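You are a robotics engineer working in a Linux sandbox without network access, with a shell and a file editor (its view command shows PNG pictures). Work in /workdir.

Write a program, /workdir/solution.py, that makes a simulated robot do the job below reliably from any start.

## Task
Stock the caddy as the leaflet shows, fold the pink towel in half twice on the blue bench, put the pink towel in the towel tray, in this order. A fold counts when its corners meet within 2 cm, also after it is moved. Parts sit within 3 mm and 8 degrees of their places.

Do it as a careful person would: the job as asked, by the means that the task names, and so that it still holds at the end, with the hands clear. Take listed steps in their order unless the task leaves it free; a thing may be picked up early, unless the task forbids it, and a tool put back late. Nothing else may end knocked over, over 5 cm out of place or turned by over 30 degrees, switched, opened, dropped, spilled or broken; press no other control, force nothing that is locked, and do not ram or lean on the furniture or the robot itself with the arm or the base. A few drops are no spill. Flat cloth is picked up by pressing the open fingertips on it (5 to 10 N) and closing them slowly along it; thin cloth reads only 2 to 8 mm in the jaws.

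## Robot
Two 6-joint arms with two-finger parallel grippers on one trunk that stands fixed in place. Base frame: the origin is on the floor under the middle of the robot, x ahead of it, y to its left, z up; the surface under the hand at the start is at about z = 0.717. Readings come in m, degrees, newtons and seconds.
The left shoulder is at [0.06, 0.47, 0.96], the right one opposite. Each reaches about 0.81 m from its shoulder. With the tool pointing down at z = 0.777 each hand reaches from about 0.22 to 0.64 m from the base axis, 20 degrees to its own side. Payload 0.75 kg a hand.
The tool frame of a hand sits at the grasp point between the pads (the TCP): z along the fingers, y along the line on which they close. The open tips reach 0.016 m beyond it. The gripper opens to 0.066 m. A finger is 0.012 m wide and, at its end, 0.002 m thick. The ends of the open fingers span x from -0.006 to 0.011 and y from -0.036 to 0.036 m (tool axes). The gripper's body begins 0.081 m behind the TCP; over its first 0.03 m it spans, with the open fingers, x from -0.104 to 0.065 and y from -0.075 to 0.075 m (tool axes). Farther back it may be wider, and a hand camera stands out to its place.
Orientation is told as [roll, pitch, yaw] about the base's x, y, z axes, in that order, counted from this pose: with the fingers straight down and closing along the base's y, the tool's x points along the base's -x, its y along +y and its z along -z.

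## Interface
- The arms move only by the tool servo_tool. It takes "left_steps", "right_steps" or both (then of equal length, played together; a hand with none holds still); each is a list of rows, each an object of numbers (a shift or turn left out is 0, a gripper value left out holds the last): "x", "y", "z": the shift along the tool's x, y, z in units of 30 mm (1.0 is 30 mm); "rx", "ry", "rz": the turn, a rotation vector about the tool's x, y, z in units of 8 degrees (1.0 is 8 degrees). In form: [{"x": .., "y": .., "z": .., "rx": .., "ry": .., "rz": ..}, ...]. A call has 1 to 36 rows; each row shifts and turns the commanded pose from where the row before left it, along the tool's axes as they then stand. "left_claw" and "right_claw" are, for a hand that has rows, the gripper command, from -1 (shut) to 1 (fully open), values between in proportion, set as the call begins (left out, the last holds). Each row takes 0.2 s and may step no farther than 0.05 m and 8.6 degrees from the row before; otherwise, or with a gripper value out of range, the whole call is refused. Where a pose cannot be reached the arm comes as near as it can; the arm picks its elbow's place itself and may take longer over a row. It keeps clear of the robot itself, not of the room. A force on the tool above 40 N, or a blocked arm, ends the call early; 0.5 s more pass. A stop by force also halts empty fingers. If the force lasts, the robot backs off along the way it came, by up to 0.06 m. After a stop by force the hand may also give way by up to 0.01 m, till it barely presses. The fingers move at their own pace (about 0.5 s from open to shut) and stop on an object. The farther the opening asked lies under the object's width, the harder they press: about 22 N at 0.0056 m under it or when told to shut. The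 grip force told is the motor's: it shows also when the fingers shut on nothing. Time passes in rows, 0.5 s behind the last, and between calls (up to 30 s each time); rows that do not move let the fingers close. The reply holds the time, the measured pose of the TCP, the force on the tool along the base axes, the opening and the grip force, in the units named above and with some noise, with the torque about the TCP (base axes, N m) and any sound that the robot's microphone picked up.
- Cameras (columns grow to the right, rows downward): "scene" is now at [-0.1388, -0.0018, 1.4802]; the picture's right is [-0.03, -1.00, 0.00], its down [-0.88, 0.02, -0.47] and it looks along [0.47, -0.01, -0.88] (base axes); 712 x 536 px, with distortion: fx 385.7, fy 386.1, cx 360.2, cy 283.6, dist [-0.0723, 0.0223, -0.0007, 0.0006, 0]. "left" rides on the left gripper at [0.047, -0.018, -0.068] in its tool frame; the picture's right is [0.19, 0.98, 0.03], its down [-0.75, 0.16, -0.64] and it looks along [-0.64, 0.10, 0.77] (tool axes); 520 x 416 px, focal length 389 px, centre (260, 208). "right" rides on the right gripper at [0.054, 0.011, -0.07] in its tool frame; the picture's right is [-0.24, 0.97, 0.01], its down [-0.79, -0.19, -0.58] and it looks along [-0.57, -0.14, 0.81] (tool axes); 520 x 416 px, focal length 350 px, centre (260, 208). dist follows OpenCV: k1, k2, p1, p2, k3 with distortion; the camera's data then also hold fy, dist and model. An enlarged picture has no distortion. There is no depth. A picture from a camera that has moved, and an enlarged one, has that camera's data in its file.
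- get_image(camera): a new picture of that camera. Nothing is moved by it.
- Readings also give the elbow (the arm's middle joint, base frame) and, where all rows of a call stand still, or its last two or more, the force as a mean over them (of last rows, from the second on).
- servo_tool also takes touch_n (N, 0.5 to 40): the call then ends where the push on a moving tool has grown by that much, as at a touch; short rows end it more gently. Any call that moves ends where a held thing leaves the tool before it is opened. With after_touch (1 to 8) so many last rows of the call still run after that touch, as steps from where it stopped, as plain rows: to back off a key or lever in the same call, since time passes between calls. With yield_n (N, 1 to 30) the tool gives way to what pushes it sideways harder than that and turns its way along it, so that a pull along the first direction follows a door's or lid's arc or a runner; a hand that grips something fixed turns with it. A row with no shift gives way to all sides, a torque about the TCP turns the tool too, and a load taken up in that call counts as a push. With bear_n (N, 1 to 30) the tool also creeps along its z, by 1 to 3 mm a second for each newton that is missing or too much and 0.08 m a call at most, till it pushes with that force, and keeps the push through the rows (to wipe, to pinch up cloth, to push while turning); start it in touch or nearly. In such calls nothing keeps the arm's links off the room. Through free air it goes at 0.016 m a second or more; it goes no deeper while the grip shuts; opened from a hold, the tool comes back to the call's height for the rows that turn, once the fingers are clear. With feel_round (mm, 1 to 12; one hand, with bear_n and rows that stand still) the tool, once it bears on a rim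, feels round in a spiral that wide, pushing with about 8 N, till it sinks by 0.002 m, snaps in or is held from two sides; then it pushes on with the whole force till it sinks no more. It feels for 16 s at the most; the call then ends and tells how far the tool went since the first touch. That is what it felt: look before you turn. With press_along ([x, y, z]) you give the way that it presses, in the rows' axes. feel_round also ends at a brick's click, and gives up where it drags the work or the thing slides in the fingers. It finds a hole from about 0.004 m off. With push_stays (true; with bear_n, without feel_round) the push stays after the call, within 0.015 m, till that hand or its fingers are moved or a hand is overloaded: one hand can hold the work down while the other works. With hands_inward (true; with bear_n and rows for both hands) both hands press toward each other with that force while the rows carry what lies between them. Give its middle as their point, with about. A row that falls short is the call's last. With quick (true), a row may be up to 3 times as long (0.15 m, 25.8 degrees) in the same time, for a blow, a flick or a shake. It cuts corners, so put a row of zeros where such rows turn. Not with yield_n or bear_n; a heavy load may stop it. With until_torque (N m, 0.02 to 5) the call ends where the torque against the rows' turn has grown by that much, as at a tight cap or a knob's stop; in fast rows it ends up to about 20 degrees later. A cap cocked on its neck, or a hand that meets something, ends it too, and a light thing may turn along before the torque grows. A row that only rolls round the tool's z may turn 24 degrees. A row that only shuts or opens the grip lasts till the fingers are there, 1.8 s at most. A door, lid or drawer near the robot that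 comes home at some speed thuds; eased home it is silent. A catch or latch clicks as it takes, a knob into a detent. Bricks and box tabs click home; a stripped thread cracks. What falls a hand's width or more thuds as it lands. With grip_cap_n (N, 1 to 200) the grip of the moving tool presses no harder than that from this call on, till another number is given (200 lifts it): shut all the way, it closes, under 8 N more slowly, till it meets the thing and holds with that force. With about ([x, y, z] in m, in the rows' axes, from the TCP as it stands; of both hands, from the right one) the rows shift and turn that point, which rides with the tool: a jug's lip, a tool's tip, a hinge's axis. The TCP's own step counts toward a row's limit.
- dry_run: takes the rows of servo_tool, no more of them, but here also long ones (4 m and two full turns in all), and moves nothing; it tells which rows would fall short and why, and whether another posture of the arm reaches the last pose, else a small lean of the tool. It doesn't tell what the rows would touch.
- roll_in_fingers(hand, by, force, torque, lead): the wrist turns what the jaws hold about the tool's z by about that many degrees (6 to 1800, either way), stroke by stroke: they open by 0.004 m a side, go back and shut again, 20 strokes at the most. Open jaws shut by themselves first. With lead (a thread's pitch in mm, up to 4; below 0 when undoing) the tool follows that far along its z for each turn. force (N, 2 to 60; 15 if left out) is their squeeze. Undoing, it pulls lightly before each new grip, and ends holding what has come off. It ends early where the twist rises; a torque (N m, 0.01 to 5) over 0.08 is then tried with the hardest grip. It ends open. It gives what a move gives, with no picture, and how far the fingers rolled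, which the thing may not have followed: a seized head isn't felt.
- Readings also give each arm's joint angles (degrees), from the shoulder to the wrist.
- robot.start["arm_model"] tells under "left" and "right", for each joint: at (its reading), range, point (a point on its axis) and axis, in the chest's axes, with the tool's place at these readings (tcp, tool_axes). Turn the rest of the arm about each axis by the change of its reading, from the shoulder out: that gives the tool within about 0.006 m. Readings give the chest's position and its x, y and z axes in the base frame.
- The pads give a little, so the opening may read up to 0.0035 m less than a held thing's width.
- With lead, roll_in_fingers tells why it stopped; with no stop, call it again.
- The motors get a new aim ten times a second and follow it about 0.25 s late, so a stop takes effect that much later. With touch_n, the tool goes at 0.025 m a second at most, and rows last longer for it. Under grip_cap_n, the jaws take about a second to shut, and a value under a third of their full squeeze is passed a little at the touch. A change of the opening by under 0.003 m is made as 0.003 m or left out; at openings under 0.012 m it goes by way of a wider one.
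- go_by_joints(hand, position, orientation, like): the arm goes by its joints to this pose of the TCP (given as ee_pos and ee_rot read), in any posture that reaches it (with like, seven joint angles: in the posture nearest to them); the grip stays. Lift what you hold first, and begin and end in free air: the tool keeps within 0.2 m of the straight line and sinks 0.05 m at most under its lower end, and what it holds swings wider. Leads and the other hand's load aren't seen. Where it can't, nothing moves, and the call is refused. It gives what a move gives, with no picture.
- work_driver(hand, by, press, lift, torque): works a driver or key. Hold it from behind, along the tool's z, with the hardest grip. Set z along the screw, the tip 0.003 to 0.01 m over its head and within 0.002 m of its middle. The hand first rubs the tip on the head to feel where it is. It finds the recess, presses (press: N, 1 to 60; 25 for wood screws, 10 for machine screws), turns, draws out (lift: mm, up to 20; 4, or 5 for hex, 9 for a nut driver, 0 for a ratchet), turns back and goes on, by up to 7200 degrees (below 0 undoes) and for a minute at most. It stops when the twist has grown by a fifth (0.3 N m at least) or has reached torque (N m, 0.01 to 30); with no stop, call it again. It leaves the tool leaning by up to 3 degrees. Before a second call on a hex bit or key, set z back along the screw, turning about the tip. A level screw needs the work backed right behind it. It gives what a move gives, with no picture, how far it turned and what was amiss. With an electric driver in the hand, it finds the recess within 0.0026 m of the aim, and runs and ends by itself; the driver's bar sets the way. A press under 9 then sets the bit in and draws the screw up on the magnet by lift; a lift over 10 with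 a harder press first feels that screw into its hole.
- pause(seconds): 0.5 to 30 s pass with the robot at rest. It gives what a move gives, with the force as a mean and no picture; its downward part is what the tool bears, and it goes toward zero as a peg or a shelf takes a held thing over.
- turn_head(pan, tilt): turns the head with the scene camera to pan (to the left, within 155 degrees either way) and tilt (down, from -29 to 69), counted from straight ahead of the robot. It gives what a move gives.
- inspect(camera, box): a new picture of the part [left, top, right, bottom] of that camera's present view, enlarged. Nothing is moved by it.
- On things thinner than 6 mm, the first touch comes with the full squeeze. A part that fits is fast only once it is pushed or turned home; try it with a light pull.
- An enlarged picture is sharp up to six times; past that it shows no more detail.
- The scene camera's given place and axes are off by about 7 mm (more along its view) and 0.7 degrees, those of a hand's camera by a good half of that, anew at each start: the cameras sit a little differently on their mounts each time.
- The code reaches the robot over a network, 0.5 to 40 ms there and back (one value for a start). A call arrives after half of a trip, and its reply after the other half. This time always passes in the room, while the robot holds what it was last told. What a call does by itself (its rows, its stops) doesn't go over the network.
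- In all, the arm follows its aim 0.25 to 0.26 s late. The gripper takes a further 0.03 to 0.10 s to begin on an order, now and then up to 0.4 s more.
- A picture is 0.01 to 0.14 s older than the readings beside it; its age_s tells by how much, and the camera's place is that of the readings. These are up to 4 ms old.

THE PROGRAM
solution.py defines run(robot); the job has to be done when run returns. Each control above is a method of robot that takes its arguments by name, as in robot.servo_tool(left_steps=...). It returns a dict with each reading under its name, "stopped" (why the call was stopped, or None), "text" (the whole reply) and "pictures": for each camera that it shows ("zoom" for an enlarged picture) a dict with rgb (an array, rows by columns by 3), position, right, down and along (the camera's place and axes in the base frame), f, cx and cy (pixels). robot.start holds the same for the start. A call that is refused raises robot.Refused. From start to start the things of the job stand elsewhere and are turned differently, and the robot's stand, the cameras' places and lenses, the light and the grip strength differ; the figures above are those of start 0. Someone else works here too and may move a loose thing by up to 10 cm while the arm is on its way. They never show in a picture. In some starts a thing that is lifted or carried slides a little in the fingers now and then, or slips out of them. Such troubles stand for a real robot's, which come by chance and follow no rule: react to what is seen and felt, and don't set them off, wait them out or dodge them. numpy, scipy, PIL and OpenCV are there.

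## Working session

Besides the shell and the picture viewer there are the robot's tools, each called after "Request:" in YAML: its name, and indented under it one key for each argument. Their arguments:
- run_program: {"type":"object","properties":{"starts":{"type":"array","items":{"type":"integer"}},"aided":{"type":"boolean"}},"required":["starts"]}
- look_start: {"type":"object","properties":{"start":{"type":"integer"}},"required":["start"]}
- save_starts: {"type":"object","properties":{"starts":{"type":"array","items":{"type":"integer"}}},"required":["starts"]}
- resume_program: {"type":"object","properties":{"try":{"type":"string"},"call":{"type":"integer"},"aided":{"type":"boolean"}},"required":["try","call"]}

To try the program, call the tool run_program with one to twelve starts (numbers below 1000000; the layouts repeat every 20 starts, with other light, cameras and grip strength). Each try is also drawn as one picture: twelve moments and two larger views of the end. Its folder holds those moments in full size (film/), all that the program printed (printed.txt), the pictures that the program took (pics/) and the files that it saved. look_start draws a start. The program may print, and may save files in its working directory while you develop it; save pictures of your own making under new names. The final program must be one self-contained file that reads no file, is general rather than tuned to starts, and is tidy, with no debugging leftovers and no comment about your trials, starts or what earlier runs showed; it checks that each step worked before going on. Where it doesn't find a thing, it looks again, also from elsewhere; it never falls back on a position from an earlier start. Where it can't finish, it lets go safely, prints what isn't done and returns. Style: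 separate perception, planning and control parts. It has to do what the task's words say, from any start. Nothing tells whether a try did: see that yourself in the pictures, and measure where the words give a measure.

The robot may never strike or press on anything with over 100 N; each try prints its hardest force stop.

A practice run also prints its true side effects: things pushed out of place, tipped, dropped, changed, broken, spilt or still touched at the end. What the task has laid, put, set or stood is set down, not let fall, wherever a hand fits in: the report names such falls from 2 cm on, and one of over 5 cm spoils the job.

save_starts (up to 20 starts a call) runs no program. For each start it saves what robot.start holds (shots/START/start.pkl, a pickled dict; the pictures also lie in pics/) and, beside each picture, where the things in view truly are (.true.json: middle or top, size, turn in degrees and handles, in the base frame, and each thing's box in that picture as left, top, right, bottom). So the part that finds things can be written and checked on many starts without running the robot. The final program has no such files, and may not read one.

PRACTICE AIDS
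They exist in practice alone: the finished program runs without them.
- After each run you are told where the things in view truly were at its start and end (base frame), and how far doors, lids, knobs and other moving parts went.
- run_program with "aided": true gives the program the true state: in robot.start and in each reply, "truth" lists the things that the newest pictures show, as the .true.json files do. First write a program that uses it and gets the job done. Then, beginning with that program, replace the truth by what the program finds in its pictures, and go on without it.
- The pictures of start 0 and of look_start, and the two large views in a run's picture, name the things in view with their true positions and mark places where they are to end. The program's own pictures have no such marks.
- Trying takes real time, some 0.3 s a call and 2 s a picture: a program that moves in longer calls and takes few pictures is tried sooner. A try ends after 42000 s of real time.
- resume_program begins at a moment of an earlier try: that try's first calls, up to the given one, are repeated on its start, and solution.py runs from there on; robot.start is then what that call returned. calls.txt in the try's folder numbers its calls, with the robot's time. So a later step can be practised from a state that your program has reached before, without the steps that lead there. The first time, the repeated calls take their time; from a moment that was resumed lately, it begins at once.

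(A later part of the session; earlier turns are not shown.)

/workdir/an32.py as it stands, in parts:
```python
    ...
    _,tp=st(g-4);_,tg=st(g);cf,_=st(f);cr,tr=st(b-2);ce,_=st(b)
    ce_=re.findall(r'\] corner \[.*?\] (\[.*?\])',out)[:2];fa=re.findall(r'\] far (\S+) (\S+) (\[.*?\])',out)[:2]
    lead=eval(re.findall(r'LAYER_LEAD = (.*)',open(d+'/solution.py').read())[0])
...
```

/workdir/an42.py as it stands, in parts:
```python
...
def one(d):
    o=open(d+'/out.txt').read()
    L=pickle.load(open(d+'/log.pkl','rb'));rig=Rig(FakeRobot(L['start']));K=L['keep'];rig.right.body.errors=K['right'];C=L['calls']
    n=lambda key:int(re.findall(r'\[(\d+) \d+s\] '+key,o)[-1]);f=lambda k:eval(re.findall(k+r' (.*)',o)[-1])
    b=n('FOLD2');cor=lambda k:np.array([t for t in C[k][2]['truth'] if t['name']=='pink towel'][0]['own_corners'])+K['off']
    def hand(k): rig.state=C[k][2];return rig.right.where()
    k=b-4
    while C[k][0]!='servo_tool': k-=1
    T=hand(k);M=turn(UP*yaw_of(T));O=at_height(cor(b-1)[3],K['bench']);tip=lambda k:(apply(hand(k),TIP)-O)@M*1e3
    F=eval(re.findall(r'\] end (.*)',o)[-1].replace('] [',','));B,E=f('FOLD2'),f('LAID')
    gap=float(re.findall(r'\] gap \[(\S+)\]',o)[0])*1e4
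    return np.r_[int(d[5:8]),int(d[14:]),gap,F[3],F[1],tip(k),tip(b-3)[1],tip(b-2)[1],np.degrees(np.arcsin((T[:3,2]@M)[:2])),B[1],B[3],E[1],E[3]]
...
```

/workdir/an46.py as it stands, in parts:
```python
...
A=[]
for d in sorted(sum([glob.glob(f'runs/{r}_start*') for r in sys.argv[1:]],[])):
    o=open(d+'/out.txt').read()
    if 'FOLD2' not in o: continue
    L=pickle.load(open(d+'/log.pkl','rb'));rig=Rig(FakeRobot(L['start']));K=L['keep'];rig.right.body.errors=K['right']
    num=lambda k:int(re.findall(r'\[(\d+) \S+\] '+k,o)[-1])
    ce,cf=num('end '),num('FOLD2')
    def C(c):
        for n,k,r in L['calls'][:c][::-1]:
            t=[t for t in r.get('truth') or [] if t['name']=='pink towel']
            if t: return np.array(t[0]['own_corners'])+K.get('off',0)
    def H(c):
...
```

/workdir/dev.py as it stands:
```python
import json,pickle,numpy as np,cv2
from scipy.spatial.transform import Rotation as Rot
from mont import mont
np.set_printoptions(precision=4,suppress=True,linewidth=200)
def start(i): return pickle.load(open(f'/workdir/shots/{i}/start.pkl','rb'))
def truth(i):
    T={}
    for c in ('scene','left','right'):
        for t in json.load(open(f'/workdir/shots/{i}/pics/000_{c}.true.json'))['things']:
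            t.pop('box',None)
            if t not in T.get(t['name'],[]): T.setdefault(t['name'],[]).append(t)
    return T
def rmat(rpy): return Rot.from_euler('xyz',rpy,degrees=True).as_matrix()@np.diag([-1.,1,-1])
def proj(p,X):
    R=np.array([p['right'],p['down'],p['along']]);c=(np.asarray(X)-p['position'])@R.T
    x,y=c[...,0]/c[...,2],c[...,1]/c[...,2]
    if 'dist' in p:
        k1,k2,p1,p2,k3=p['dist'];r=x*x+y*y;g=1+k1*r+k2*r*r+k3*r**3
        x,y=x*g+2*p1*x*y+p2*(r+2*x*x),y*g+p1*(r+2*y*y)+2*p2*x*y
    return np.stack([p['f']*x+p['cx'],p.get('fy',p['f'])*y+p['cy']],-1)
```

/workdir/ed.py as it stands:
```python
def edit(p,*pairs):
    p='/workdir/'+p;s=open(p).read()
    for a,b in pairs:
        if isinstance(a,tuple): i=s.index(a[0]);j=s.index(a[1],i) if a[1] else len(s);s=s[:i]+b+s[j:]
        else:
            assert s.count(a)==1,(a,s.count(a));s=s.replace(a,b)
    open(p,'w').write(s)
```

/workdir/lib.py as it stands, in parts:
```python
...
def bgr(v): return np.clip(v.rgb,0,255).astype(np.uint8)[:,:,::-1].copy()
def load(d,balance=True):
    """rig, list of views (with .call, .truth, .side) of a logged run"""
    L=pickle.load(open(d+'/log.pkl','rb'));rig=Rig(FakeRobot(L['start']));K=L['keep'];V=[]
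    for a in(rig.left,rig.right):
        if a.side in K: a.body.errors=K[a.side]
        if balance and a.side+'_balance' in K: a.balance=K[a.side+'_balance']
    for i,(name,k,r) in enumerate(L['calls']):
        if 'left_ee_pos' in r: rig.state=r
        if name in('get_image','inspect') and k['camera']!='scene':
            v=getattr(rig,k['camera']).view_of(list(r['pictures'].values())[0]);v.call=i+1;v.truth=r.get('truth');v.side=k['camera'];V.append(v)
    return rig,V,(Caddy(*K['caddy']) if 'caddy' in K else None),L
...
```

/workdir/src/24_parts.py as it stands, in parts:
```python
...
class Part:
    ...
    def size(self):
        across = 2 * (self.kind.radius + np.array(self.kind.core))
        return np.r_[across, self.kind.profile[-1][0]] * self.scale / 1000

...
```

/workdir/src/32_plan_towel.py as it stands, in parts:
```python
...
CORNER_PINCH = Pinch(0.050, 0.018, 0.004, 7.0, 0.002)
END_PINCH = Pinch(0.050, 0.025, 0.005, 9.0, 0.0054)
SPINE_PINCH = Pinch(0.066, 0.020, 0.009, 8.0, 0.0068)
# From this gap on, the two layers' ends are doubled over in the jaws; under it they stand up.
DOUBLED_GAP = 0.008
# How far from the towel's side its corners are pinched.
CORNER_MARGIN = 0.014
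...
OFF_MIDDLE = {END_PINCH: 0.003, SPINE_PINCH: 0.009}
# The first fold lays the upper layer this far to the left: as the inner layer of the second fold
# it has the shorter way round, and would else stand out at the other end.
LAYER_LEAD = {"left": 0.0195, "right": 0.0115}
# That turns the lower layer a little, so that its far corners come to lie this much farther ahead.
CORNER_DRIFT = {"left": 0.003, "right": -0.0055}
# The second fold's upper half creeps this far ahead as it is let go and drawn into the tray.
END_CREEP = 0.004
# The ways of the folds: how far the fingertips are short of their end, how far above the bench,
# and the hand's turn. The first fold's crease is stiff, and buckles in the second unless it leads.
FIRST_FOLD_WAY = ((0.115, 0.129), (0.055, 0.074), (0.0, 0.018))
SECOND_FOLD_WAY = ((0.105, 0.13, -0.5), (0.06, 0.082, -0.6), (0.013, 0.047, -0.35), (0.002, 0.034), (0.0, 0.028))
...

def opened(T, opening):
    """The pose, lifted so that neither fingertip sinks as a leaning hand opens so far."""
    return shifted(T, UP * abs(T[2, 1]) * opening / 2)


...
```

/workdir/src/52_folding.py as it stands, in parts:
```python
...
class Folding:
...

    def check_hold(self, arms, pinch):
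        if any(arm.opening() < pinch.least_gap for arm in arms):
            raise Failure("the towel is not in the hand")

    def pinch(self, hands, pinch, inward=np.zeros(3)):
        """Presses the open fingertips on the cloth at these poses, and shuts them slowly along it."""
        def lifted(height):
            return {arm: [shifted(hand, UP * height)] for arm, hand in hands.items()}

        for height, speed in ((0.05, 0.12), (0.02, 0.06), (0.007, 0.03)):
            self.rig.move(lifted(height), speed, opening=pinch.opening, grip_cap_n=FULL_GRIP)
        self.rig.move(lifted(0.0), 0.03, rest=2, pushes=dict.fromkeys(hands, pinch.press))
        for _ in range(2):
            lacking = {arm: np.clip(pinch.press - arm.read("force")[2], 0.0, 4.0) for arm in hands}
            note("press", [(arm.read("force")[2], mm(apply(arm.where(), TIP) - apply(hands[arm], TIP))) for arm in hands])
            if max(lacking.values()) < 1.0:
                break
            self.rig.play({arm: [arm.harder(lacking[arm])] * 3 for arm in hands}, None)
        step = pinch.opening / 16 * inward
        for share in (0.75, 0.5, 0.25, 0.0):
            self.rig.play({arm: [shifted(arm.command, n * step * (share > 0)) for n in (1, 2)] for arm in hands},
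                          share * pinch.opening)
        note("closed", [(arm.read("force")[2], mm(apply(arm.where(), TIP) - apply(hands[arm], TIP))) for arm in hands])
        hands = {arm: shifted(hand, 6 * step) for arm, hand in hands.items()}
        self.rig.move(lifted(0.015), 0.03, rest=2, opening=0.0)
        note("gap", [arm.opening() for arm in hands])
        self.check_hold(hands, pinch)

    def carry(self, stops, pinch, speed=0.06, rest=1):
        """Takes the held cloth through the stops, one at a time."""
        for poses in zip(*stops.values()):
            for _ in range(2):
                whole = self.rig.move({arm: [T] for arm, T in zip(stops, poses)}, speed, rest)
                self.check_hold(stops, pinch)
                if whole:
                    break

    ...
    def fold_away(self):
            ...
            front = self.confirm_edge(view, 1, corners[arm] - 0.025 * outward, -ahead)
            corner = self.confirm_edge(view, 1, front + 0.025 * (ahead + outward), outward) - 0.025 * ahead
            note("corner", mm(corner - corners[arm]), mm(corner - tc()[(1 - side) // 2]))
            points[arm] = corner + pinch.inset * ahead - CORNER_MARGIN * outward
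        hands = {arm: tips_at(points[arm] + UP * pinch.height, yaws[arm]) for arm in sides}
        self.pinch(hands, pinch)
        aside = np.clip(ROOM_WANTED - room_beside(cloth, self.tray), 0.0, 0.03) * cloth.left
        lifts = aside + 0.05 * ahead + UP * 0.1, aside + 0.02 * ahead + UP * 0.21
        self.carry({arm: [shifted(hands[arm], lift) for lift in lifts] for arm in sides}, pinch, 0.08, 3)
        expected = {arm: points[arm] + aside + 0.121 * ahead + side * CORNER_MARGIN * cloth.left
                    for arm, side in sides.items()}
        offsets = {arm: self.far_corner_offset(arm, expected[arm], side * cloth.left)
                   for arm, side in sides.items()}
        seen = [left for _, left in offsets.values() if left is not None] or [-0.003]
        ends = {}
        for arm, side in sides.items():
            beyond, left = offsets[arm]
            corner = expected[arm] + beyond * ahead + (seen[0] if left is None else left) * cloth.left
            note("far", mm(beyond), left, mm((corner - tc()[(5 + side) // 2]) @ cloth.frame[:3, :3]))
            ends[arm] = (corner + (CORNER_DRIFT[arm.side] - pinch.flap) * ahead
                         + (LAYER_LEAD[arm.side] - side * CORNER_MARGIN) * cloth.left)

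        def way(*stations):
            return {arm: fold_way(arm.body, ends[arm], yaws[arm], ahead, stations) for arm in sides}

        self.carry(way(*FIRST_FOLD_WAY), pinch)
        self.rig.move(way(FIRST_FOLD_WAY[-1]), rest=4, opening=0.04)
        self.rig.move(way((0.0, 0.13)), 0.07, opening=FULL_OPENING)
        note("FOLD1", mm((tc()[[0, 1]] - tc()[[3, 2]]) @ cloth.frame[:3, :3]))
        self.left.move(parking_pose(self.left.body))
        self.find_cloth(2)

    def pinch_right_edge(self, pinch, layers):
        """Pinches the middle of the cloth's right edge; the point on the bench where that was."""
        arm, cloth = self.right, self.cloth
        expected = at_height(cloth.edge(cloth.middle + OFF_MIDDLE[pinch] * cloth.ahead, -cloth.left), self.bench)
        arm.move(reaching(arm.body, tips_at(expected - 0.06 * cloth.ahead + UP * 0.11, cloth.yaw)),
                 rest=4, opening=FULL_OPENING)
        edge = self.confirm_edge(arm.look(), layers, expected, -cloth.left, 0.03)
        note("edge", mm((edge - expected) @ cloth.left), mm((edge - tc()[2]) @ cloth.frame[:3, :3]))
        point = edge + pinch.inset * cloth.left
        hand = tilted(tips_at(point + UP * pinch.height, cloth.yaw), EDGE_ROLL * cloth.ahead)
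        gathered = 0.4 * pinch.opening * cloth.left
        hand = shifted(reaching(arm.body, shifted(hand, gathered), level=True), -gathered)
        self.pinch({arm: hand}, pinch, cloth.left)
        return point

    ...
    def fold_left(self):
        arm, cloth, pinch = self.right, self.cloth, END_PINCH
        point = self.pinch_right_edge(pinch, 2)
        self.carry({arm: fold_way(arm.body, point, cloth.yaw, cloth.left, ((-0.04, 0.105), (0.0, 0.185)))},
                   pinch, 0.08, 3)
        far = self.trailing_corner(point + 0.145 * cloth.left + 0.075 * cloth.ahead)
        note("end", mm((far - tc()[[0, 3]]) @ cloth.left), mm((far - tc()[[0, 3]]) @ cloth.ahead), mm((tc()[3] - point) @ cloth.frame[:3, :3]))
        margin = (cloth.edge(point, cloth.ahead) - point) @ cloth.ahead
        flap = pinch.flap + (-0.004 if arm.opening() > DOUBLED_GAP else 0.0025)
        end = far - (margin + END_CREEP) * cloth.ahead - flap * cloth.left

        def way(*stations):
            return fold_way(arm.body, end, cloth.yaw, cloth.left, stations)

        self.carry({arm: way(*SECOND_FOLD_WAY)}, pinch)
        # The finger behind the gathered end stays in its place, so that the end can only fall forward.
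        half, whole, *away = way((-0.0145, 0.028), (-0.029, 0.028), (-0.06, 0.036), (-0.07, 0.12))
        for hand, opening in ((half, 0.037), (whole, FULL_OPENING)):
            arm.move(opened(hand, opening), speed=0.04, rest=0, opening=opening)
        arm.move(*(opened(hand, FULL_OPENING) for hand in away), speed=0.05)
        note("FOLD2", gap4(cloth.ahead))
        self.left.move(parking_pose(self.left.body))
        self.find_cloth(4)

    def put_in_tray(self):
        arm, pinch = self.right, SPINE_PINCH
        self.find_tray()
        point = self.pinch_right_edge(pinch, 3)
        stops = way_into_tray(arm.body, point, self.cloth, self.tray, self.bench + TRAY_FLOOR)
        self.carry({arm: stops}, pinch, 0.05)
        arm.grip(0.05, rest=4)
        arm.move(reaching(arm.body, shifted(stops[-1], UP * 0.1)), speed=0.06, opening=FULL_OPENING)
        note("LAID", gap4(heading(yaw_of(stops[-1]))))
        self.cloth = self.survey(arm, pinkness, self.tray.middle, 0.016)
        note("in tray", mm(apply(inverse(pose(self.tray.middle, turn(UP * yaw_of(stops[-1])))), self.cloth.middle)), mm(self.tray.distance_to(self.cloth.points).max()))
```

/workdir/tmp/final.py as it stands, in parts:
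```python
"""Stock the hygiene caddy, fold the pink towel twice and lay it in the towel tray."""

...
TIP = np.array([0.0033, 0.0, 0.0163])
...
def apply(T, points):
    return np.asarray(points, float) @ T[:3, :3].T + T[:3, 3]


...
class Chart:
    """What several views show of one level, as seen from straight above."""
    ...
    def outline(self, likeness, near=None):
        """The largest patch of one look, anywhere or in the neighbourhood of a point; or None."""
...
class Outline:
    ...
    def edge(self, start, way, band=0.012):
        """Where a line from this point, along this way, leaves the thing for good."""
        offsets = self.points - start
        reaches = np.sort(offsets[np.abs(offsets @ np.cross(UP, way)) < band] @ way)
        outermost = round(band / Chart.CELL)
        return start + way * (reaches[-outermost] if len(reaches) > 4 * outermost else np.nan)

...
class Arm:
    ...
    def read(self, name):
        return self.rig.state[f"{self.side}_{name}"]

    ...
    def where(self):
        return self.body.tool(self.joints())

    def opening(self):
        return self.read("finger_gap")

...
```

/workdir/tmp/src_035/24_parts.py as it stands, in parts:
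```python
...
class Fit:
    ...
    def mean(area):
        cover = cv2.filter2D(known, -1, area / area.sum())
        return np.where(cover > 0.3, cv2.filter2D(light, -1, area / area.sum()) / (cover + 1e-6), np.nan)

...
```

```bash
cd /workdir && cat ex12.py; grep -n "'off'" *.py | cut -c1-220 | head -5; cat > an47.py <<'E'
# features and targets for the second fold
import sys,re,glob,lib;from lib import *
lib.note=lambda *a:0
from multiprocessing import Pool
def one(d):
    o=open(d+'/out.txt').read()
    if 'FOLD2' not in o: return
    rig,V,caddy,L=load(d);K=L['keep']
    num=lambda k:int(re.findall(r'\[(\d+) \S+\] '+k,o)[-1])
    c1,ce,cf=num('FOLD1'),num('end '),num('FOLD2')
    tr=next(v.truth for v in V if any(t['name']=='hygiene caddy' for t in v.truth or []))
    def C0(c):
        for n,k,r in L['calls'][:c][::-1]:
            t=[t for t in r.get('truth') or [] if t['name']=='pink towel']
            if t: return np.array(t[0]['own_corners'])
    e=[eval(x) for x in re.findall(r'corner \[.*?\] (\[.*?\])',o)[-2:]]
    off=K.get('off',0)+np.mean(e,0)*[1,1,0]/1e3
    C=lambda c:C0(c)+off
    def H(c):
        rig.state=L['calls'][c-1][2];return rig.right.where()
    W=[v for v in V if c1<v.call<ce and v.side=='right']
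    cloth=Chart(W[:-1],K['bench']+.006).outline(pinkness);R=cloth.frame[:3,:3]
    cp=[int(x) for x in re.findall(r'\[(\d+) \S+\] press',o) if c1<int(x)<ce][-1]
    tip=lambda c:apply(H(c),TIP)
    p=tip(cp);f=lambda X:((X-p)@R*1e3)
    en=[eval(x) for x in re.findall(r'\[.*?\]',re.findall(r'\] end (.*)',o)[-1])]
    lean=np.degrees(np.arccos(-H(cp)[2,2]));force=rig.right.read('force')[2]
    H(ce-1);gap=rig.right.opening()*1e3
    return dict(name=d[5:9]+d[14:],gap=gap,lean=lean,force=force,start=f(C(cp-3)),closed=f(C(cp+4)),tipc=f(tip(cp+4)),hang=f(C(ce)),tiph=f(tip(ce-1)),pre=f(C(ce+5)),tipe=f(tip(ce+5)),post=f(C(cf)),final=f(C(9999)),
      corners=f(cloth.corners),size=cloth.size*1e3,margin=f(cloth.edge(p,cloth.ahead))[0],near=f(cloth.edge(p,-cloth.ahead))[0],edge=f(cloth.edge(p,-cloth.left))[1],
      edgef=f(cloth.edge(p+.055*cloth.ahead,-cloth.left))[1],farerr=np.array([en[1][1],en[0][0]]),yaw=np.degrees(cloth.yaw))
D=[x for x in Pool(6).map(one,sorted(sum([glob.glob(f'runs/{r}_start*') for r in sys.argv[1:]],[]))) if x]
pickle.dump(D,open('tmp/D.pkl','wb'));print(len(D))
E
python3 an47.py 055 056 065; cat > an48.py <<'E'
import pickle,numpy as np,itertools
D=pickle.load(open('tmp/D.pkl','rb'));g=lambda k:np.array([d[k] for d in D])
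rel=g('post')[:,3]-g('pre')[:,3]
top=g('post')[:,1:3].mean(1)-g('tipe')-(g('post')[:,3]-g('hang')[:,3])
F=dict(dbl=1.*(g('gap')>8),gap=g('gap'),lean=g('lean'),force=g('force'),margin=g('margin'),near=g('near'),edge=g('edge'),edgef=g('edgef'),width=g('size')[:,0],length=g('size')[:,1],yaw=g('yaw'),
 farx=g('hang')[:,0,0]-g('tiph')[:,0],fary=g('hang')[:,0,1]-g('tiph')[:,1],tipcx=g('tipc')[:,0],tipcy=g('tipc')[:,1],tipez=g('tipe')[:,2],
 tipex=g('tipe')[:,0],tipey=g('tipe')[:,1],
 Tstartx=g('start')[:,1:3,0].mean(1),Tstarty=g('start')[:,1:3,1].mean(1),Tlead=g('start')[:,1,1]-g('start')[:,2,1],
 Thangx=g('hang')[:,1:3,0].mean(1)-g('tiph')[:,0],Thangy=g('hang')[:,1:3,1].mean(1)-g('tiph')[:,1],Thangz=g('hang')[:,1:3,2].mean(1)-g('tiph')[:,2],
 Tprex=g('pre')[:,1:3,0].mean(1)-g('tipe')[:,0],Tprey=g('pre')[:,1:3,1].mean(1)-g('tipe')[:,1])
T=dict(x=top[:,0],y=top[:,1],d=g('post')[:,1,1]-g('post')[:,2,1])
print('far err',g('farerr').mean(0).round(1),g('farerr').std(0).round(1))
print({k:(round(v.mean(),1),round(v.std(),1)) for k,v in T.items()})
for k,v in F.items(): print('%-8s %6.1f %4.1f '%(k,v.mean(),v.std()),*['%5.2f (%5.2f)'%(np.corrcoef(v,t)[0,1],np.polyfit(v,t,1)[0]) for t in T.values()])
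for n,t in T.items():
    R=[]
    for m in(1,2,3):
        for ks in itertools.combinations([k for k in F if k[0]!='T'],m):
            X=np.c_[np.ones(len(t)),np.array([F[k]-F[k].mean() for k in ks]).T];Hm=X@np.linalg.pinv(X);r=(t-Hm@t)/(1-np.diag(Hm));R.append((round(r.std(),2),m,ks,(np.linalg.pinv(X)@t).round(2)))
    for m in(1,2,3): print(n,*min((r for r in R if r[1]==m),key=lambda r:r[0]))
E
python3 an48.py
```

```text
def run(robot):
    rig=Rig(robot)
    rig.right.move(parking_pose(rig.right.body))
    S=Stocking(rig.left);S.measure()
    F=Folding(rig,S.caddy.board_height-BOARD_THICKNESS,S.parts());F.measure()
    KEEP['off']=at_height((F.cloth.corners-tc()).mean(0),0);F.measure=lambda:0
    F.run()
an10.py:4:    rig,V,c,L=load('runs/'+d);O=open(f'runs/{d}/out.txt').read();off=L['keep']['off'];b=L['keep']['bench']
an32.py:13:        return np.array([t for t in rep['truth'] if t['name']=='pink towel'][0]['own_corners'])+K.get('off',0),[apply(a.where(),TIP) for a in(rig.left,rig.right)]
an35.py:13:        return np.array([t for t in rep['truth'] if t['name']=='pink towel'][0]['own_corners'])+K.get('off',0),apply(T,TIP),rep,T
an41.py:7:    D.append(dict(name=d[5:],R=[V[int(k)-1] for k,_,_ in looks],L=[V[int(k)] for k,_,_ in looks],far=np.array(eval(looks[0][1]))/1e3,yaw=float(looks[0][2]),off=L['keep']['off'],bench=L['keep']['bench'],fold=f('
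an42.py:8:    b=n('FOLD2');cor=lambda k:np.array([t for t in C[k][2]['truth'] if t['name']=='pink towel'][0]['own_corners'])+K['off']
Still running in the background as job /tmp/bash_jobs.1000/419130536c55 (pid 14706).
```

```bash
cd /workdir && ps aux --sort=-%cpu | head -9 | cut -c1-130; free -g; nproc; kill -- -$(cat /tmp/bash_jobs.1000/419130536c55/pid); du -sh runs; ls -la runs/065_start38/log.pkl
```

```text
USER       PID %CPU %MEM    VSZ   RSS TTY      STAT START   TIME COMMAND
root        51  1.1  0.0      0     0 ?        S    Jan04   8:41 [kswapd0]
root         1  0.5  0.3  67656 14600 ?        S<Ll Jan04   3:44 /process_api --firecracker-init --addr 0.0.0.0:2024 --max-ws-buff
root     14681  0.2  0.0      0     0 ?        I    08:30   0:02 [kworker/0:2-events]
root     14743  0.1  0.0      0     0 ?        I    08:44   0:00 [kdamond.0]
               total        used        free      shared  buff/cache   available
Mem:               3           0           3           0           0           3
Swap:              0           0           0
2
10G	runs
-rw-r--r-- 1 agent agent 99723399 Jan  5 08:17 runs/065_start38/log.pkl
```

```bash
cd /workdir; df -h . | tail -1; python3 - <<'E'
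s=open('lib.py').read()
s=s.replace("def load(d,balance=True):","def load(d,balance=True,after=0):").replace("k['camera']!='scene':","k['camera']!='scene' and i>=after:")
open('lib.py','w').write(s)
s=open('an47.py').read()
s=s.replace("    rig,V,caddy,L=load(d);K=L['keep']\n","").replace("    tr=next(v.truth for v in V if any(t['name']=='hygiene caddy' for t in v.truth or []))\n","    rig,V,caddy,L=load(d,after=c1);K=L['keep']\n").replace("Pool(6).map","map")
open('an47.py','w').write(s)
E
timeout 500 python3 an47.py 055 056 065; cat > an48.py <<'E'
import pickle,numpy as np,itertools
D=pickle.load(open('tmp/D.pkl','rb'));g=lambda k:np.array([d[k] for d in D])
rel=g('post')[:,3]-g('pre')[:,3]
top=g('post')[:,1:3].mean(1)-g('tipe')-(g('post')[:,3]-g('hang')[:,3])
F=dict(dbl=1.*(g('gap')>8),gap=g('gap'),lean=g('lean'),force=g('force'),margin=g('margin'),near=g('near'),edge=g('edge'),edgef=g('edgef'),width=g('size')[:,0],length=g('size')[:,1],yaw=g('yaw'),
 farx=g('hang')[:,0,0]-g('tiph')[:,0],fary=g('hang')[:,0,1]-g('tiph')[:,1],tipcx=g('tipc')[:,0],tipcy=g('tipc')[:,1],tipez=g('tipe')[:,2],
 tipex=g('tipe')[:,0],tipey=g('tipe')[:,1],
 Tstartx=g('start')[:,1:3,0].mean(1),Tstarty=g('start')[:,1:3,1].mean(1),Tlead=g('start')[:,1,1]-g('start')[:,2,1],
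 Thangx=g('hang')[:,1:3,0].mean(1)-g('tiph')[:,0],Thangy=g('hang')[:,1:3,1].mean(1)-g('tiph')[:,1],Thangz=g('hang')[:,1:3,2].mean(1)-g('tiph')[:,2],
 Tprex=g('pre')[:,1:3,0].mean(1)-g('tipe')[:,0],Tprey=g('pre')[:,1:3,1].mean(1)-g('tipe')[:,1])
T=dict(x=top[:,0],y=top[:,1],d=g('post')[:,1,1]-g('post')[:,2,1])
print('far err',g('farerr').mean(0).round(1),g('farerr').std(0).round(1))
print({k:(round(v.mean(),1),round(v.std(),1)) for k,v in T.items()})
for k,v in F.items(): print('%-8s %6.1f %4.1f '%(k,v.mean(),v.std()),*['%5.2f (%5.2f)'%(np.corrcoef(v,t)[0,1],np.polyfit(v,t,1)[0]) for t in T.values()])
for n,t in T.items():
    R=[]
    for m in(1,2,3):
        for ks in itertools.combinations([k for k in F if k[0]!='T'],m):
            X=np.c_[np.ones(len(t)),np.array([F[k]-F[k].mean() for k in ks]).T];Hm=X@np.linalg.pinv(X);r=(t-Hm@t)/(1-np.diag(Hm));R.append((round(r.std(),2),m,ks,(np.linalg.pinv(X)@t).round(2)))
    for m in(1,2,3): print(n,*min((r for r in R if r[1]==m),key=lambda r:r[0]))
E
python3 an48.py
```

```text
/dev/vda        252G   12G   70G  15% /
35
far err [ 2.4 -2.8] [4.1 2. ]
{'x': (np.float64(68.9), np.float64(4.2)), 'y': (np.float64(47.6), np.float64(5.5)), 'd': (np.float64(11.9), np.float64(4.6))}
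dbl         0.3  0.4   0.16 ( 1.52) -0.61 (-7.69)  0.04 ( 0.38)
gap         7.9  2.3   0.31 ( 0.57) -0.70 (-1.68) -0.16 (-0.32)
lean        3.6  0.2   0.07 ( 1.52) -0.31 (-8.66)  0.12 ( 2.82)
force       9.7  1.6  -0.26 (-0.70)  0.03 ( 0.11)  0.22 ( 0.65)
margin     70.8  1.7  -0.10 (-0.27) -0.36 (-1.19)  0.13 ( 0.35)
near      -81.2  1.1   0.10 ( 0.38) -0.13 (-0.64) -0.14 (-0.56)
edge      -22.6  0.8  -0.13 (-0.65)  0.33 ( 2.23)  0.13 ( 0.72)
edgef     -23.5  1.1  -0.01 (-0.04)  0.48 ( 2.43)  0.38 ( 1.61)
width     161.6  1.8  -0.21 (-0.49) -0.06 (-0.19)  0.16 ( 0.42)
length    321.0  3.9   0.08 ( 0.09)  0.43 ( 0.61) -0.17 (-0.21)
yaw        -3.5  5.2   0.06 ( 0.05) -0.41 (-0.43)  0.03 ( 0.03)
farx       78.5  5.6   0.20 ( 0.15) -0.70 (-0.69) -0.03 (-0.03)
fary      145.7  3.2  -0.08 (-0.11)  0.34 ( 0.58)  0.12 ( 0.18)
tipcx       3.6  1.6  -0.02 (-0.06) -0.03 (-0.09)  0.10 ( 0.30)
tipcy      13.8  2.3  -0.01 (-0.03)  0.34 ( 0.80) -0.08 (-0.16)
tipez      26.6  1.3   0.16 ( 0.55)  0.27 ( 1.19) -0.19 (-0.69)
tipex       7.9  5.6   0.27 ( 0.21) -0.59 (-0.59)  0.05 ( 0.04)
tipey      94.4  5.9  -0.15 (-0.11) -0.31 (-0.29) -0.05 (-0.04)
Tstartx    69.9  1.7   0.14 ( 0.33) -0.04 (-0.13)  0.01 ( 0.04)
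Tstarty   -18.3  1.5  -0.10 (-0.28)  0.29 ( 1.09) -0.14 (-0.42)
Tlead      14.7  2.6  -0.17 (-0.27) -0.19 (-0.40) -0.52 (-0.91)
Thangx     56.5  4.4   0.05 ( 0.05)  0.46 ( 0.59)  0.04 ( 0.04)
Thangy    -19.8  8.2  -0.29 (-0.15)  0.40 ( 0.27)  0.19 ( 0.11)
Thangz     23.0  3.9   0.09 ( 0.09)  0.07 ( 0.10)  0.32 ( 0.38)
Tprex      57.2  2.9  -0.03 (-0.05)  0.42 ( 0.78) -0.21 (-0.33)
Tprey     -11.0  5.9  -0.53 (-0.38)  0.38 ( 0.35)  0.18 ( 0.14)
x 4.36 1 ('force',) [68.89 -0.7 ]
x 4.09 2 ('dbl', 'gap') [ 68.89 -11.96   2.72]
x 4.08 3 ('dbl', 'gap', 'tipez') [ 68.89 -11.73   2.76   0.76]
y 4.24 1 ('farx',) [47.55 -0.69]
y 3.61 2 ('gap', 'farx') [47.55 -1.11 -0.47]
y 3.48 3 ('gap', 'edgef', 'tipex') [47.55 -1.2   1.23 -0.38]
d 4.58 1 ('edgef',) [11.88  1.61]
d 4.21 2 ('dbl', 'gap') [11.88 18.21 -3.59]
d 4.15 3 ('dbl', 'gap', 'tipey') [11.88 21.59 -3.98 -0.22]
```

```bash
cd /workdir && for r in $(ls runs | cut -c1-3 | uniq); do f=$(ls runs/${r}_*/solution.py | head -1); l=$(grep -m1 "^LAYER_LEAD" $f); n=$(cat runs/${r}_*/out.txt 2>/dev/null | grep -c FOLD1); [ "$n" != 0 ] && echo "$r n=$n $l $(grep -m1 -A1 'ends\[arm\] =' $f | tr -d '\n' | tr -s ' ' | cut -c1-170)" && grep -h FOLD1 runs/${r}_*/out.txt | sed 's/.*FOLD1//' | python3 -c "
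import sys,numpy as np
try:
  A=np.array([eval(l) for l in sys.stdin]);print('    ',A[:,:,1].T.tolist())
except Exception as e: print('    ?')"; done
```

```text
020 n=3 LAYER_LEAD = 0.012  ends[arm] = truth - (pinch.flap - 0.002) * ahead - (margins[arm] - 0.003) * outward + LAYER_LEAD * cloth.left
     [[12, 6, 10], [13, 11, 14]]
022 n=4 LAYER_LEAD = 0.008  ends[arm] = expected + (beyond - pinch.flap + 0.002) * ahead + LAYER_LEAD * cloth.left
     [[8, 5, 7, 6], [20, 19, 18, 19]]
023 n=5 LAYER_LEAD = 0.008  ends[arm] = expected + (beyond - pinch.flap + 0.002) * ahead + LAYER_LEAD * (side > 0) * cloth.left
     [[12, 6, 11, 15, 7], [20, 12, 12, 26, 9]]
028 n=6 LAYER_LEAD = {"left": 0.011, "right": 0.003}  ends[arm] = expected + (beyond - flap + 0.002) * ahead + LAYER_LEAD[arm.side] * cloth.left
     [[15, 6, 9, 8, 11, 3], [19, 7, 15, 15, 11, 2]]
032 n=6 LAYER_LEAD = {"left": 0.011, "right": 0.004}  ends[arm] = corner + (0.002 - flap) * ahead + (LAYER_LEAD[arm.side] - side * margins[arm]) * cloth.left
     [[6, 9, 31, 8, 8, 8], [15, 15, 53, 12, 10, 10]]
042 n=8 LAYER_LEAD = {"left": 0.011, "right": 0.006}  ends[arm] = corner + (0.002 - flap) * ahead + (LAYER_LEAD[arm.side] - side * margins[arm]) * cloth.left
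     [[7, 8, 6, 3, 4, 8, 8, 6], [10, 15, 10, 7, 9, 12, 12, 10]]
043 n=9 LAYER_LEAD = {"left": 0.016, "right": 0.009}  ends[arm] = corner + (0.002 - flap) * ahead + (LAYER_LEAD[arm.side] - side * margins[arm]) * cloth.left
     [[9, 13, 9, 13, 14, 15, 13, 14, 13], [11, 18, 12, 16, 12, 22, 16, 13, 18]]
044 n=3 LAYER_LEAD = {"left": 0.016, "right": 0.0085}  ends[arm] = corner + (0.002 - flap) * ahead + (LAYER_LEAD[arm.side] - side * margins[arm]) * cloth.left
     [[14, 37, 12], [17, 60, 25]]
045 n=5 LAYER_LEAD = {"left": 0.016, "right": 0.0085}  ends[arm] = (corner + (0.002 - pinch.flap) * ahead + (LAYER_LEAD[arm.side] - side * CORNER_MARGIN) * cloth.left)
     [[10, 10, 10, 16, 12], [11, 12, 13, 23, 13]]
053 n=10 LAYER_LEAD = {"left": 0.018, "right": 0.009}  ends[arm] = (corner + (0.002 - pinch.flap) * ahead + (LAYER_LEAD[arm.side] - side * CORNER_MARGIN) * cloth.left)
     [[14, 9, 16, 15, 16, 13, 14, 12, 14, 19], [14, 8, 15, 15, 15, 12, 19, 15, 13, 23]]
055 n=12 LAYER_LEAD = {"left": 0.018, "right": 0.009}  ends[arm] = (corner + (CORNER_DRIFT[arm.side] - pinch.flap) * ahead + (LAYER_LEAD[arm.side] - side * CORNER_MARGIN) * cloth.left)
     [[15, 10, 12, 11, 15, 11, 14, 14, 13, 13, 14, 11], [16, 15, 17, 16, 17, 13, 14, 14, 20, 16, 16, 10]]
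056 n=12 LAYER_LEAD = {"left": 0.018, "right": 0.009}  ends[arm] = (corner + (CORNER_DRIFT[arm.side] - pinch.flap) * ahead + (LAYER_LEAD[arm.side] - side * CORNER_MARGIN) * cloth.left)
     [[13, 11, 11, 11, 13, 13, 11, 12, 14, 14, 10, 19], [9, 17, 13, 11, 11, 16, 14, 11, 15, 18, 13, 17]]
058 n=1 LAYER_LEAD = {"left": 0.018, "right": 0.009}  ends[arm] = (corner + (CORNER_DRIFT[arm.side] - pinch.flap) * ahead + (LAYER_LEAD[arm.side] - side * CORNER_MARGIN) * cloth.left)
     [[11], [11]]
065 n=12 LAYER_LEAD = {"left": 0.0195, "right": 0.0115}  ends[arm] = (corner + (CORNER_DRIFT[arm.side] - pinch.flap) * ahead + (LAYER_LEAD[arm.side] - side * CORNER_MARGIN) * cloth.left)
     [[15, 13, 14, 14, 14, 18, 16, 15, 12, 13, 12, 15], [16, 12, 12, 16, 15, 20, 19, 15, 13, 15, 13, 18]]
```

```bash
cd /workdir && for d in runs/022_* runs/023_* runs/028_* runs/043_*; do echo -n "${d:5} "; grep -hE "FOLD1|FOLD2|LAID" $d/out.txt | cut -d']' -f2- | tr -d '\n' | tr -s ' ' | tr -d ',' | cut -c1-190; done
```

```text
022_start0  FOLD1 [[-3 8 15] [3 20 8]]
022_start14  FOLD1 [[0 5 5] [5 19 9]] FOLD2 ('x' [0 -7 -12] 'y' [6 5 -3] 'xy' 16 '3d' 22) LAID ('x' [0 -3 -7] 'y' [-4 -6 -14] 'xy' 16 '3d' 23)
022_start16  FOLD1 [[-4 7 15] [2 18 10]] FOLD2 ('x' [0 1 3] 'y' [6 4 -7] 'xy' 13 '3d' 18) LAID ('x' [0 3 4] 'y' [0 -6 -39] 'xy' 39 '3d' 42)
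022_start2  FOLD1 [[-5 6 7] [1 19 7]]
023_start0  FOLD1 [[-1 12 7] [2 20 9]] FOLD2 ('x' [0 -3 -2] 'y' [10 11 3] 'xy' 11 '3d' 18) LAID ('x' [0 -1 1] 'y' [0 1 -11] 'xy' 13 '3d' 21)
023_start13  FOLD1 [[0 6 6] [1 12 6]] FOLD2 ('x' [1 -2 -1] 'y' [3 9 -5] 'xy' 14 '3d' 19) LAID ('x' [2 0 2] 'y' [-2 1 -18] 'xy' 19 '3d' 26)
023_start16  FOLD1 [[-4 11 9] [-1 12 10]] FOLD2 ('x' [-2 -3 -1] 'y' [10 26 10] 'xy' 26 '3d' 27) LAID ('x' [-1 0 3] 'y' [1 18 0] 'xy' 18 '3d' 21)
023_start19  FOLD1 [[-3 15 2] [19 26 2]]
023_start2  FOLD1 [[0 7 6] [2 9 7]] FOLD2 ('x' [1 -5 -6] 'y' [5 10 -4] 'xy' 14 '3d' 19) LAID ('x' [-2 -5 -4] 'y' [-2 1 -15] 'xy' 16 '3d' 24)
028_start18  FOLD1 [[-3 15 1] [7 19 6]]
028_start4  FOLD1 [[1 6 13] [2 7 11]]
028_start5  FOLD1 [[-3 9 12] [4 15 10]] FOLD2 ('x' [-1 -2 -1] 'y' [8 13 3] 'xy' 13 '3d' 17) LAID ('x' [3 5 6] 'y' [1 8 0] 'xy' 9 '3d' 18)
028_start7  FOLD1 [[2 8 8] [2 15 5]]
028_start8  FOLD1 [[-2 11 11] [-2 11 15]]
028_start9  FOLD1 [[4 3 6] [0 2 6]] FOLD2 ('x' [4 0 1] 'y' [0 19 1] 'xy' 19 '3d' 21) LAID ('x' [8 3 9] 'y' [-19 -1 -13] 'xy' 21 '3d' 22)
043_start21  FOLD1 [[-2 9 15] [6 11 14]] FOLD2 ('x' [2 5 0] 'y' [6 9 -5] 'xy' 15 '3d' 25) LAID ('x' [3 6 2] 'y' [3 4 -8] 'xy' 13 '3d' 27)
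043_start22  FOLD1 [[-1 13 10] [5 18 10]] FOLD2 ('x' [0 3 3] 'y' [11 4 -7] 'xy' 19 '3d' 23) LAID ('x' [-3 4 9] 'y' [5 5 -5] 'xy' 15 '3d' 21)
043_start24 043_start25  FOLD1 [[-1 9 15] [4 12 12]] FOLD2 ('x' [2 4 4] 'y' [9 6 -7] 'xy' 16 '3d' 20) LAID ('x' [4 9 7] 'y' [3 -1 -13] 'xy' 17 '3d' 23)
043_start27  FOLD1 [[2 13 5] [5 16 8]] FOLD2 ('x' [3 -2 -2] 'y' [11 10 -5] 'xy' 17 '3d' 21) LAID ('x' [5 2 5] 'y' [3 5 -10] 'xy' 14 '3d' 20)
043_start28  FOLD1 [[-1 14 5] [3 12 8]] FOLD2 ('x' [0 -1 -1] 'y' [14 16 0] 'xy' 16 '3d' 20) LAID ('x' [-1 -3 1] 'y' [3 6 -6] 'xy' 13 '3d' 19)
043_start33  FOLD1 [[-3 15 4] [6 22 10]] FOLD2 ('x' [-3 4 1] 'y' [14 4 4] 'xy' 14 '3d' 20) LAID ('x' [-3 6 4] 'y' [8 1 -5] 'xy' 15 '3d' 19)
043_start35  FOLD1 [[-2 13 5] [9 16 7]] FOLD2 ('x' [0 -3 -9] 'y' [12 9 -1] 'xy' 16 '3d' 21) LAID ('x' [1 0 -1] 'y' [5 4 -7] 'xy' 12 '3d' 19)
043_start36  FOLD1 [[0 14 13] [1 13 15]] FOLD2 ('x' [2 5 8] 'y' [12 13 -4] 'xy' 18 '3d' 23) LAID ('x' [4 8 8] 'y' [9 9 -13] 'xy' 22 '3d' 26)
043_start37  FOLD1 [[-2 13 7] [6 18 10]] FOLD2 ('x' [-3 -2 -5] 'y' [13 7 1] 'xy' 13 '3d' 19) LAID ('x' [-1 0 -1] 'y' [6 2 -8] 'xy' 14 '3d' 19)
```

```bash
cd /workdir && grep -h "\] end " runs/05[56]_*/out.txt runs/065_*/out.txt | python3 -c "
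import sys,re,numpy as np
A=np.array([sum([eval(x) for x in re.findall(r'\[.*?\]',l.split(' end ')[1])],[]) for l in sys.stdin]);print(A.mean(0).round(1),A.std(0).round(1),(A[:,3]+A[:,4]).mean(),(A[:,3]+A[:,4]).std(),A[:24].std(0).round(1))"
cat > /tmp/e.py <<'E'
from ed import edit
edit('src/32_plan_towel.py',
('''# The first fold lays the upper layer this far to the left: as the inner layer of the second fold
# it has the shorter way round, and would else stand out at the other end.
LAYER_LEAD = {"left": 0.0195, "right": 0.0115}''','''# The first fold lays its corners this far to the left, and so the upper layer a little slack: as the
# inner layer of the second fold it has the shorter way round, and would else stand out at its ends.
LAYER_LEAD = {"left": 0.009, "right": 0.015}'''),
('''# The second fold's upper half creeps this far ahead as it is let go and drawn into the tray.
END_CREEP = 0.004
''',''),
('''# From this gap on, the two layers' ends are doubled over in the jaws; under it they stand up.
DOUBLED_GAP = 0.008
''',''),
('''def opened(T''','''def second_fold_end(cloth, pinched, corner, gap):
    """Where the fingertips have to let go, so that the upper corners fall on this lower one.

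    The more cloth is bunched in the jaws, and the farther the lower half has swung ahead, the
    shorter they fall."""
    margin = cloth.size[0] / 2 - OFF_MIDDLE[END_PINCH] - 0.002
    swung = (corner - pinched) @ cloth.ahead - margin
    return corner - margin * cloth.ahead - (END_PINCH.flap + 0.006 - 1.15 * gap - 0.4 * swung) * cloth.left


def opened(T'''))
edit('src/52_folding.py',
('''        margin = (cloth.edge(point, cloth.ahead) - point) @ cloth.ahead
        flap = pinch.flap + (-0.004 if arm.opening() > DOUBLED_GAP else 0.0025)
        end = far - (margin + END_CREEP) * cloth.ahead - flap * cloth.left
''','''        end = second_fold_end(cloth, point, far, arm.opening())
'''),
('''    def check_hold(self, arms, pinch):
        if any(arm.opening() < pinch.least_gap for arm in arms):''','''    def check_hold(self, arms, least_gap=CORNER_PINCH.least_gap):
        if any(arm.opening() < least_gap for arm in arms):'''),
('self.check_hold(hands, pinch)','self.check_hold(hands, pinch.least_gap)'),
('def carry(self, stops, pinch, speed','def carry(self, stops, speed'),
('self.check_hold(stops, pinch)','self.check_hold(stops)'),
('for arm in sides}, pinch, 0.08, 3)','for arm in sides}, 0.08, 3)'),
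('self.carry(way(*FIRST_FOLD_WAY), pinch)','self.carry(way(*FIRST_FOLD_WAY))'),
('''((-0.04, 0.105), (0.0, 0.185)))},
                   pinch, 0.08, 3)''','''((-0.04, 0.105), (0.0, 0.185)))},
                   0.08, 3)'''),
('self.carry({arm: way(*SECOND_FOLD_WAY)}, pinch)','self.carry({arm: way(*SECOND_FOLD_WAY)})'),
('self.carry({arm: stops}, pinch, 0.05)','self.carry({arm: stops}, 0.05)'),
('''        arm, cloth, pinch = self.right, self.cloth, END_PINCH
        point = self.pinch_right_edge(pinch, 2)''','''        arm, cloth = self.right, self.cloth
        point = self.pinch_right_edge(END_PINCH, 2)'''),
('''        arm, pinch = self.right, SPINE_PINCH
''','''        arm = self.right
'''),('self.pinch_right_edge(pinch, 3)','self.pinch_right_edge(SPINE_PINCH, 3)'))
E
PYTHONPATH=. python3 /tmp/e.py; python3 mkfinal.py; ./build.sh ex12.py
```

```text
[ -2.7   9.3   3.3   2.3  77.8 134.1   2.4] [2.  3.  3.3 4.  5.9 3.9 1.4] 80.11111111111111 5.947818357169 [1.8 2.5 1.8 3.3 4.  3.7 1.4]
unused ['__init__']
undefined set()
2474 lines; long: []
```

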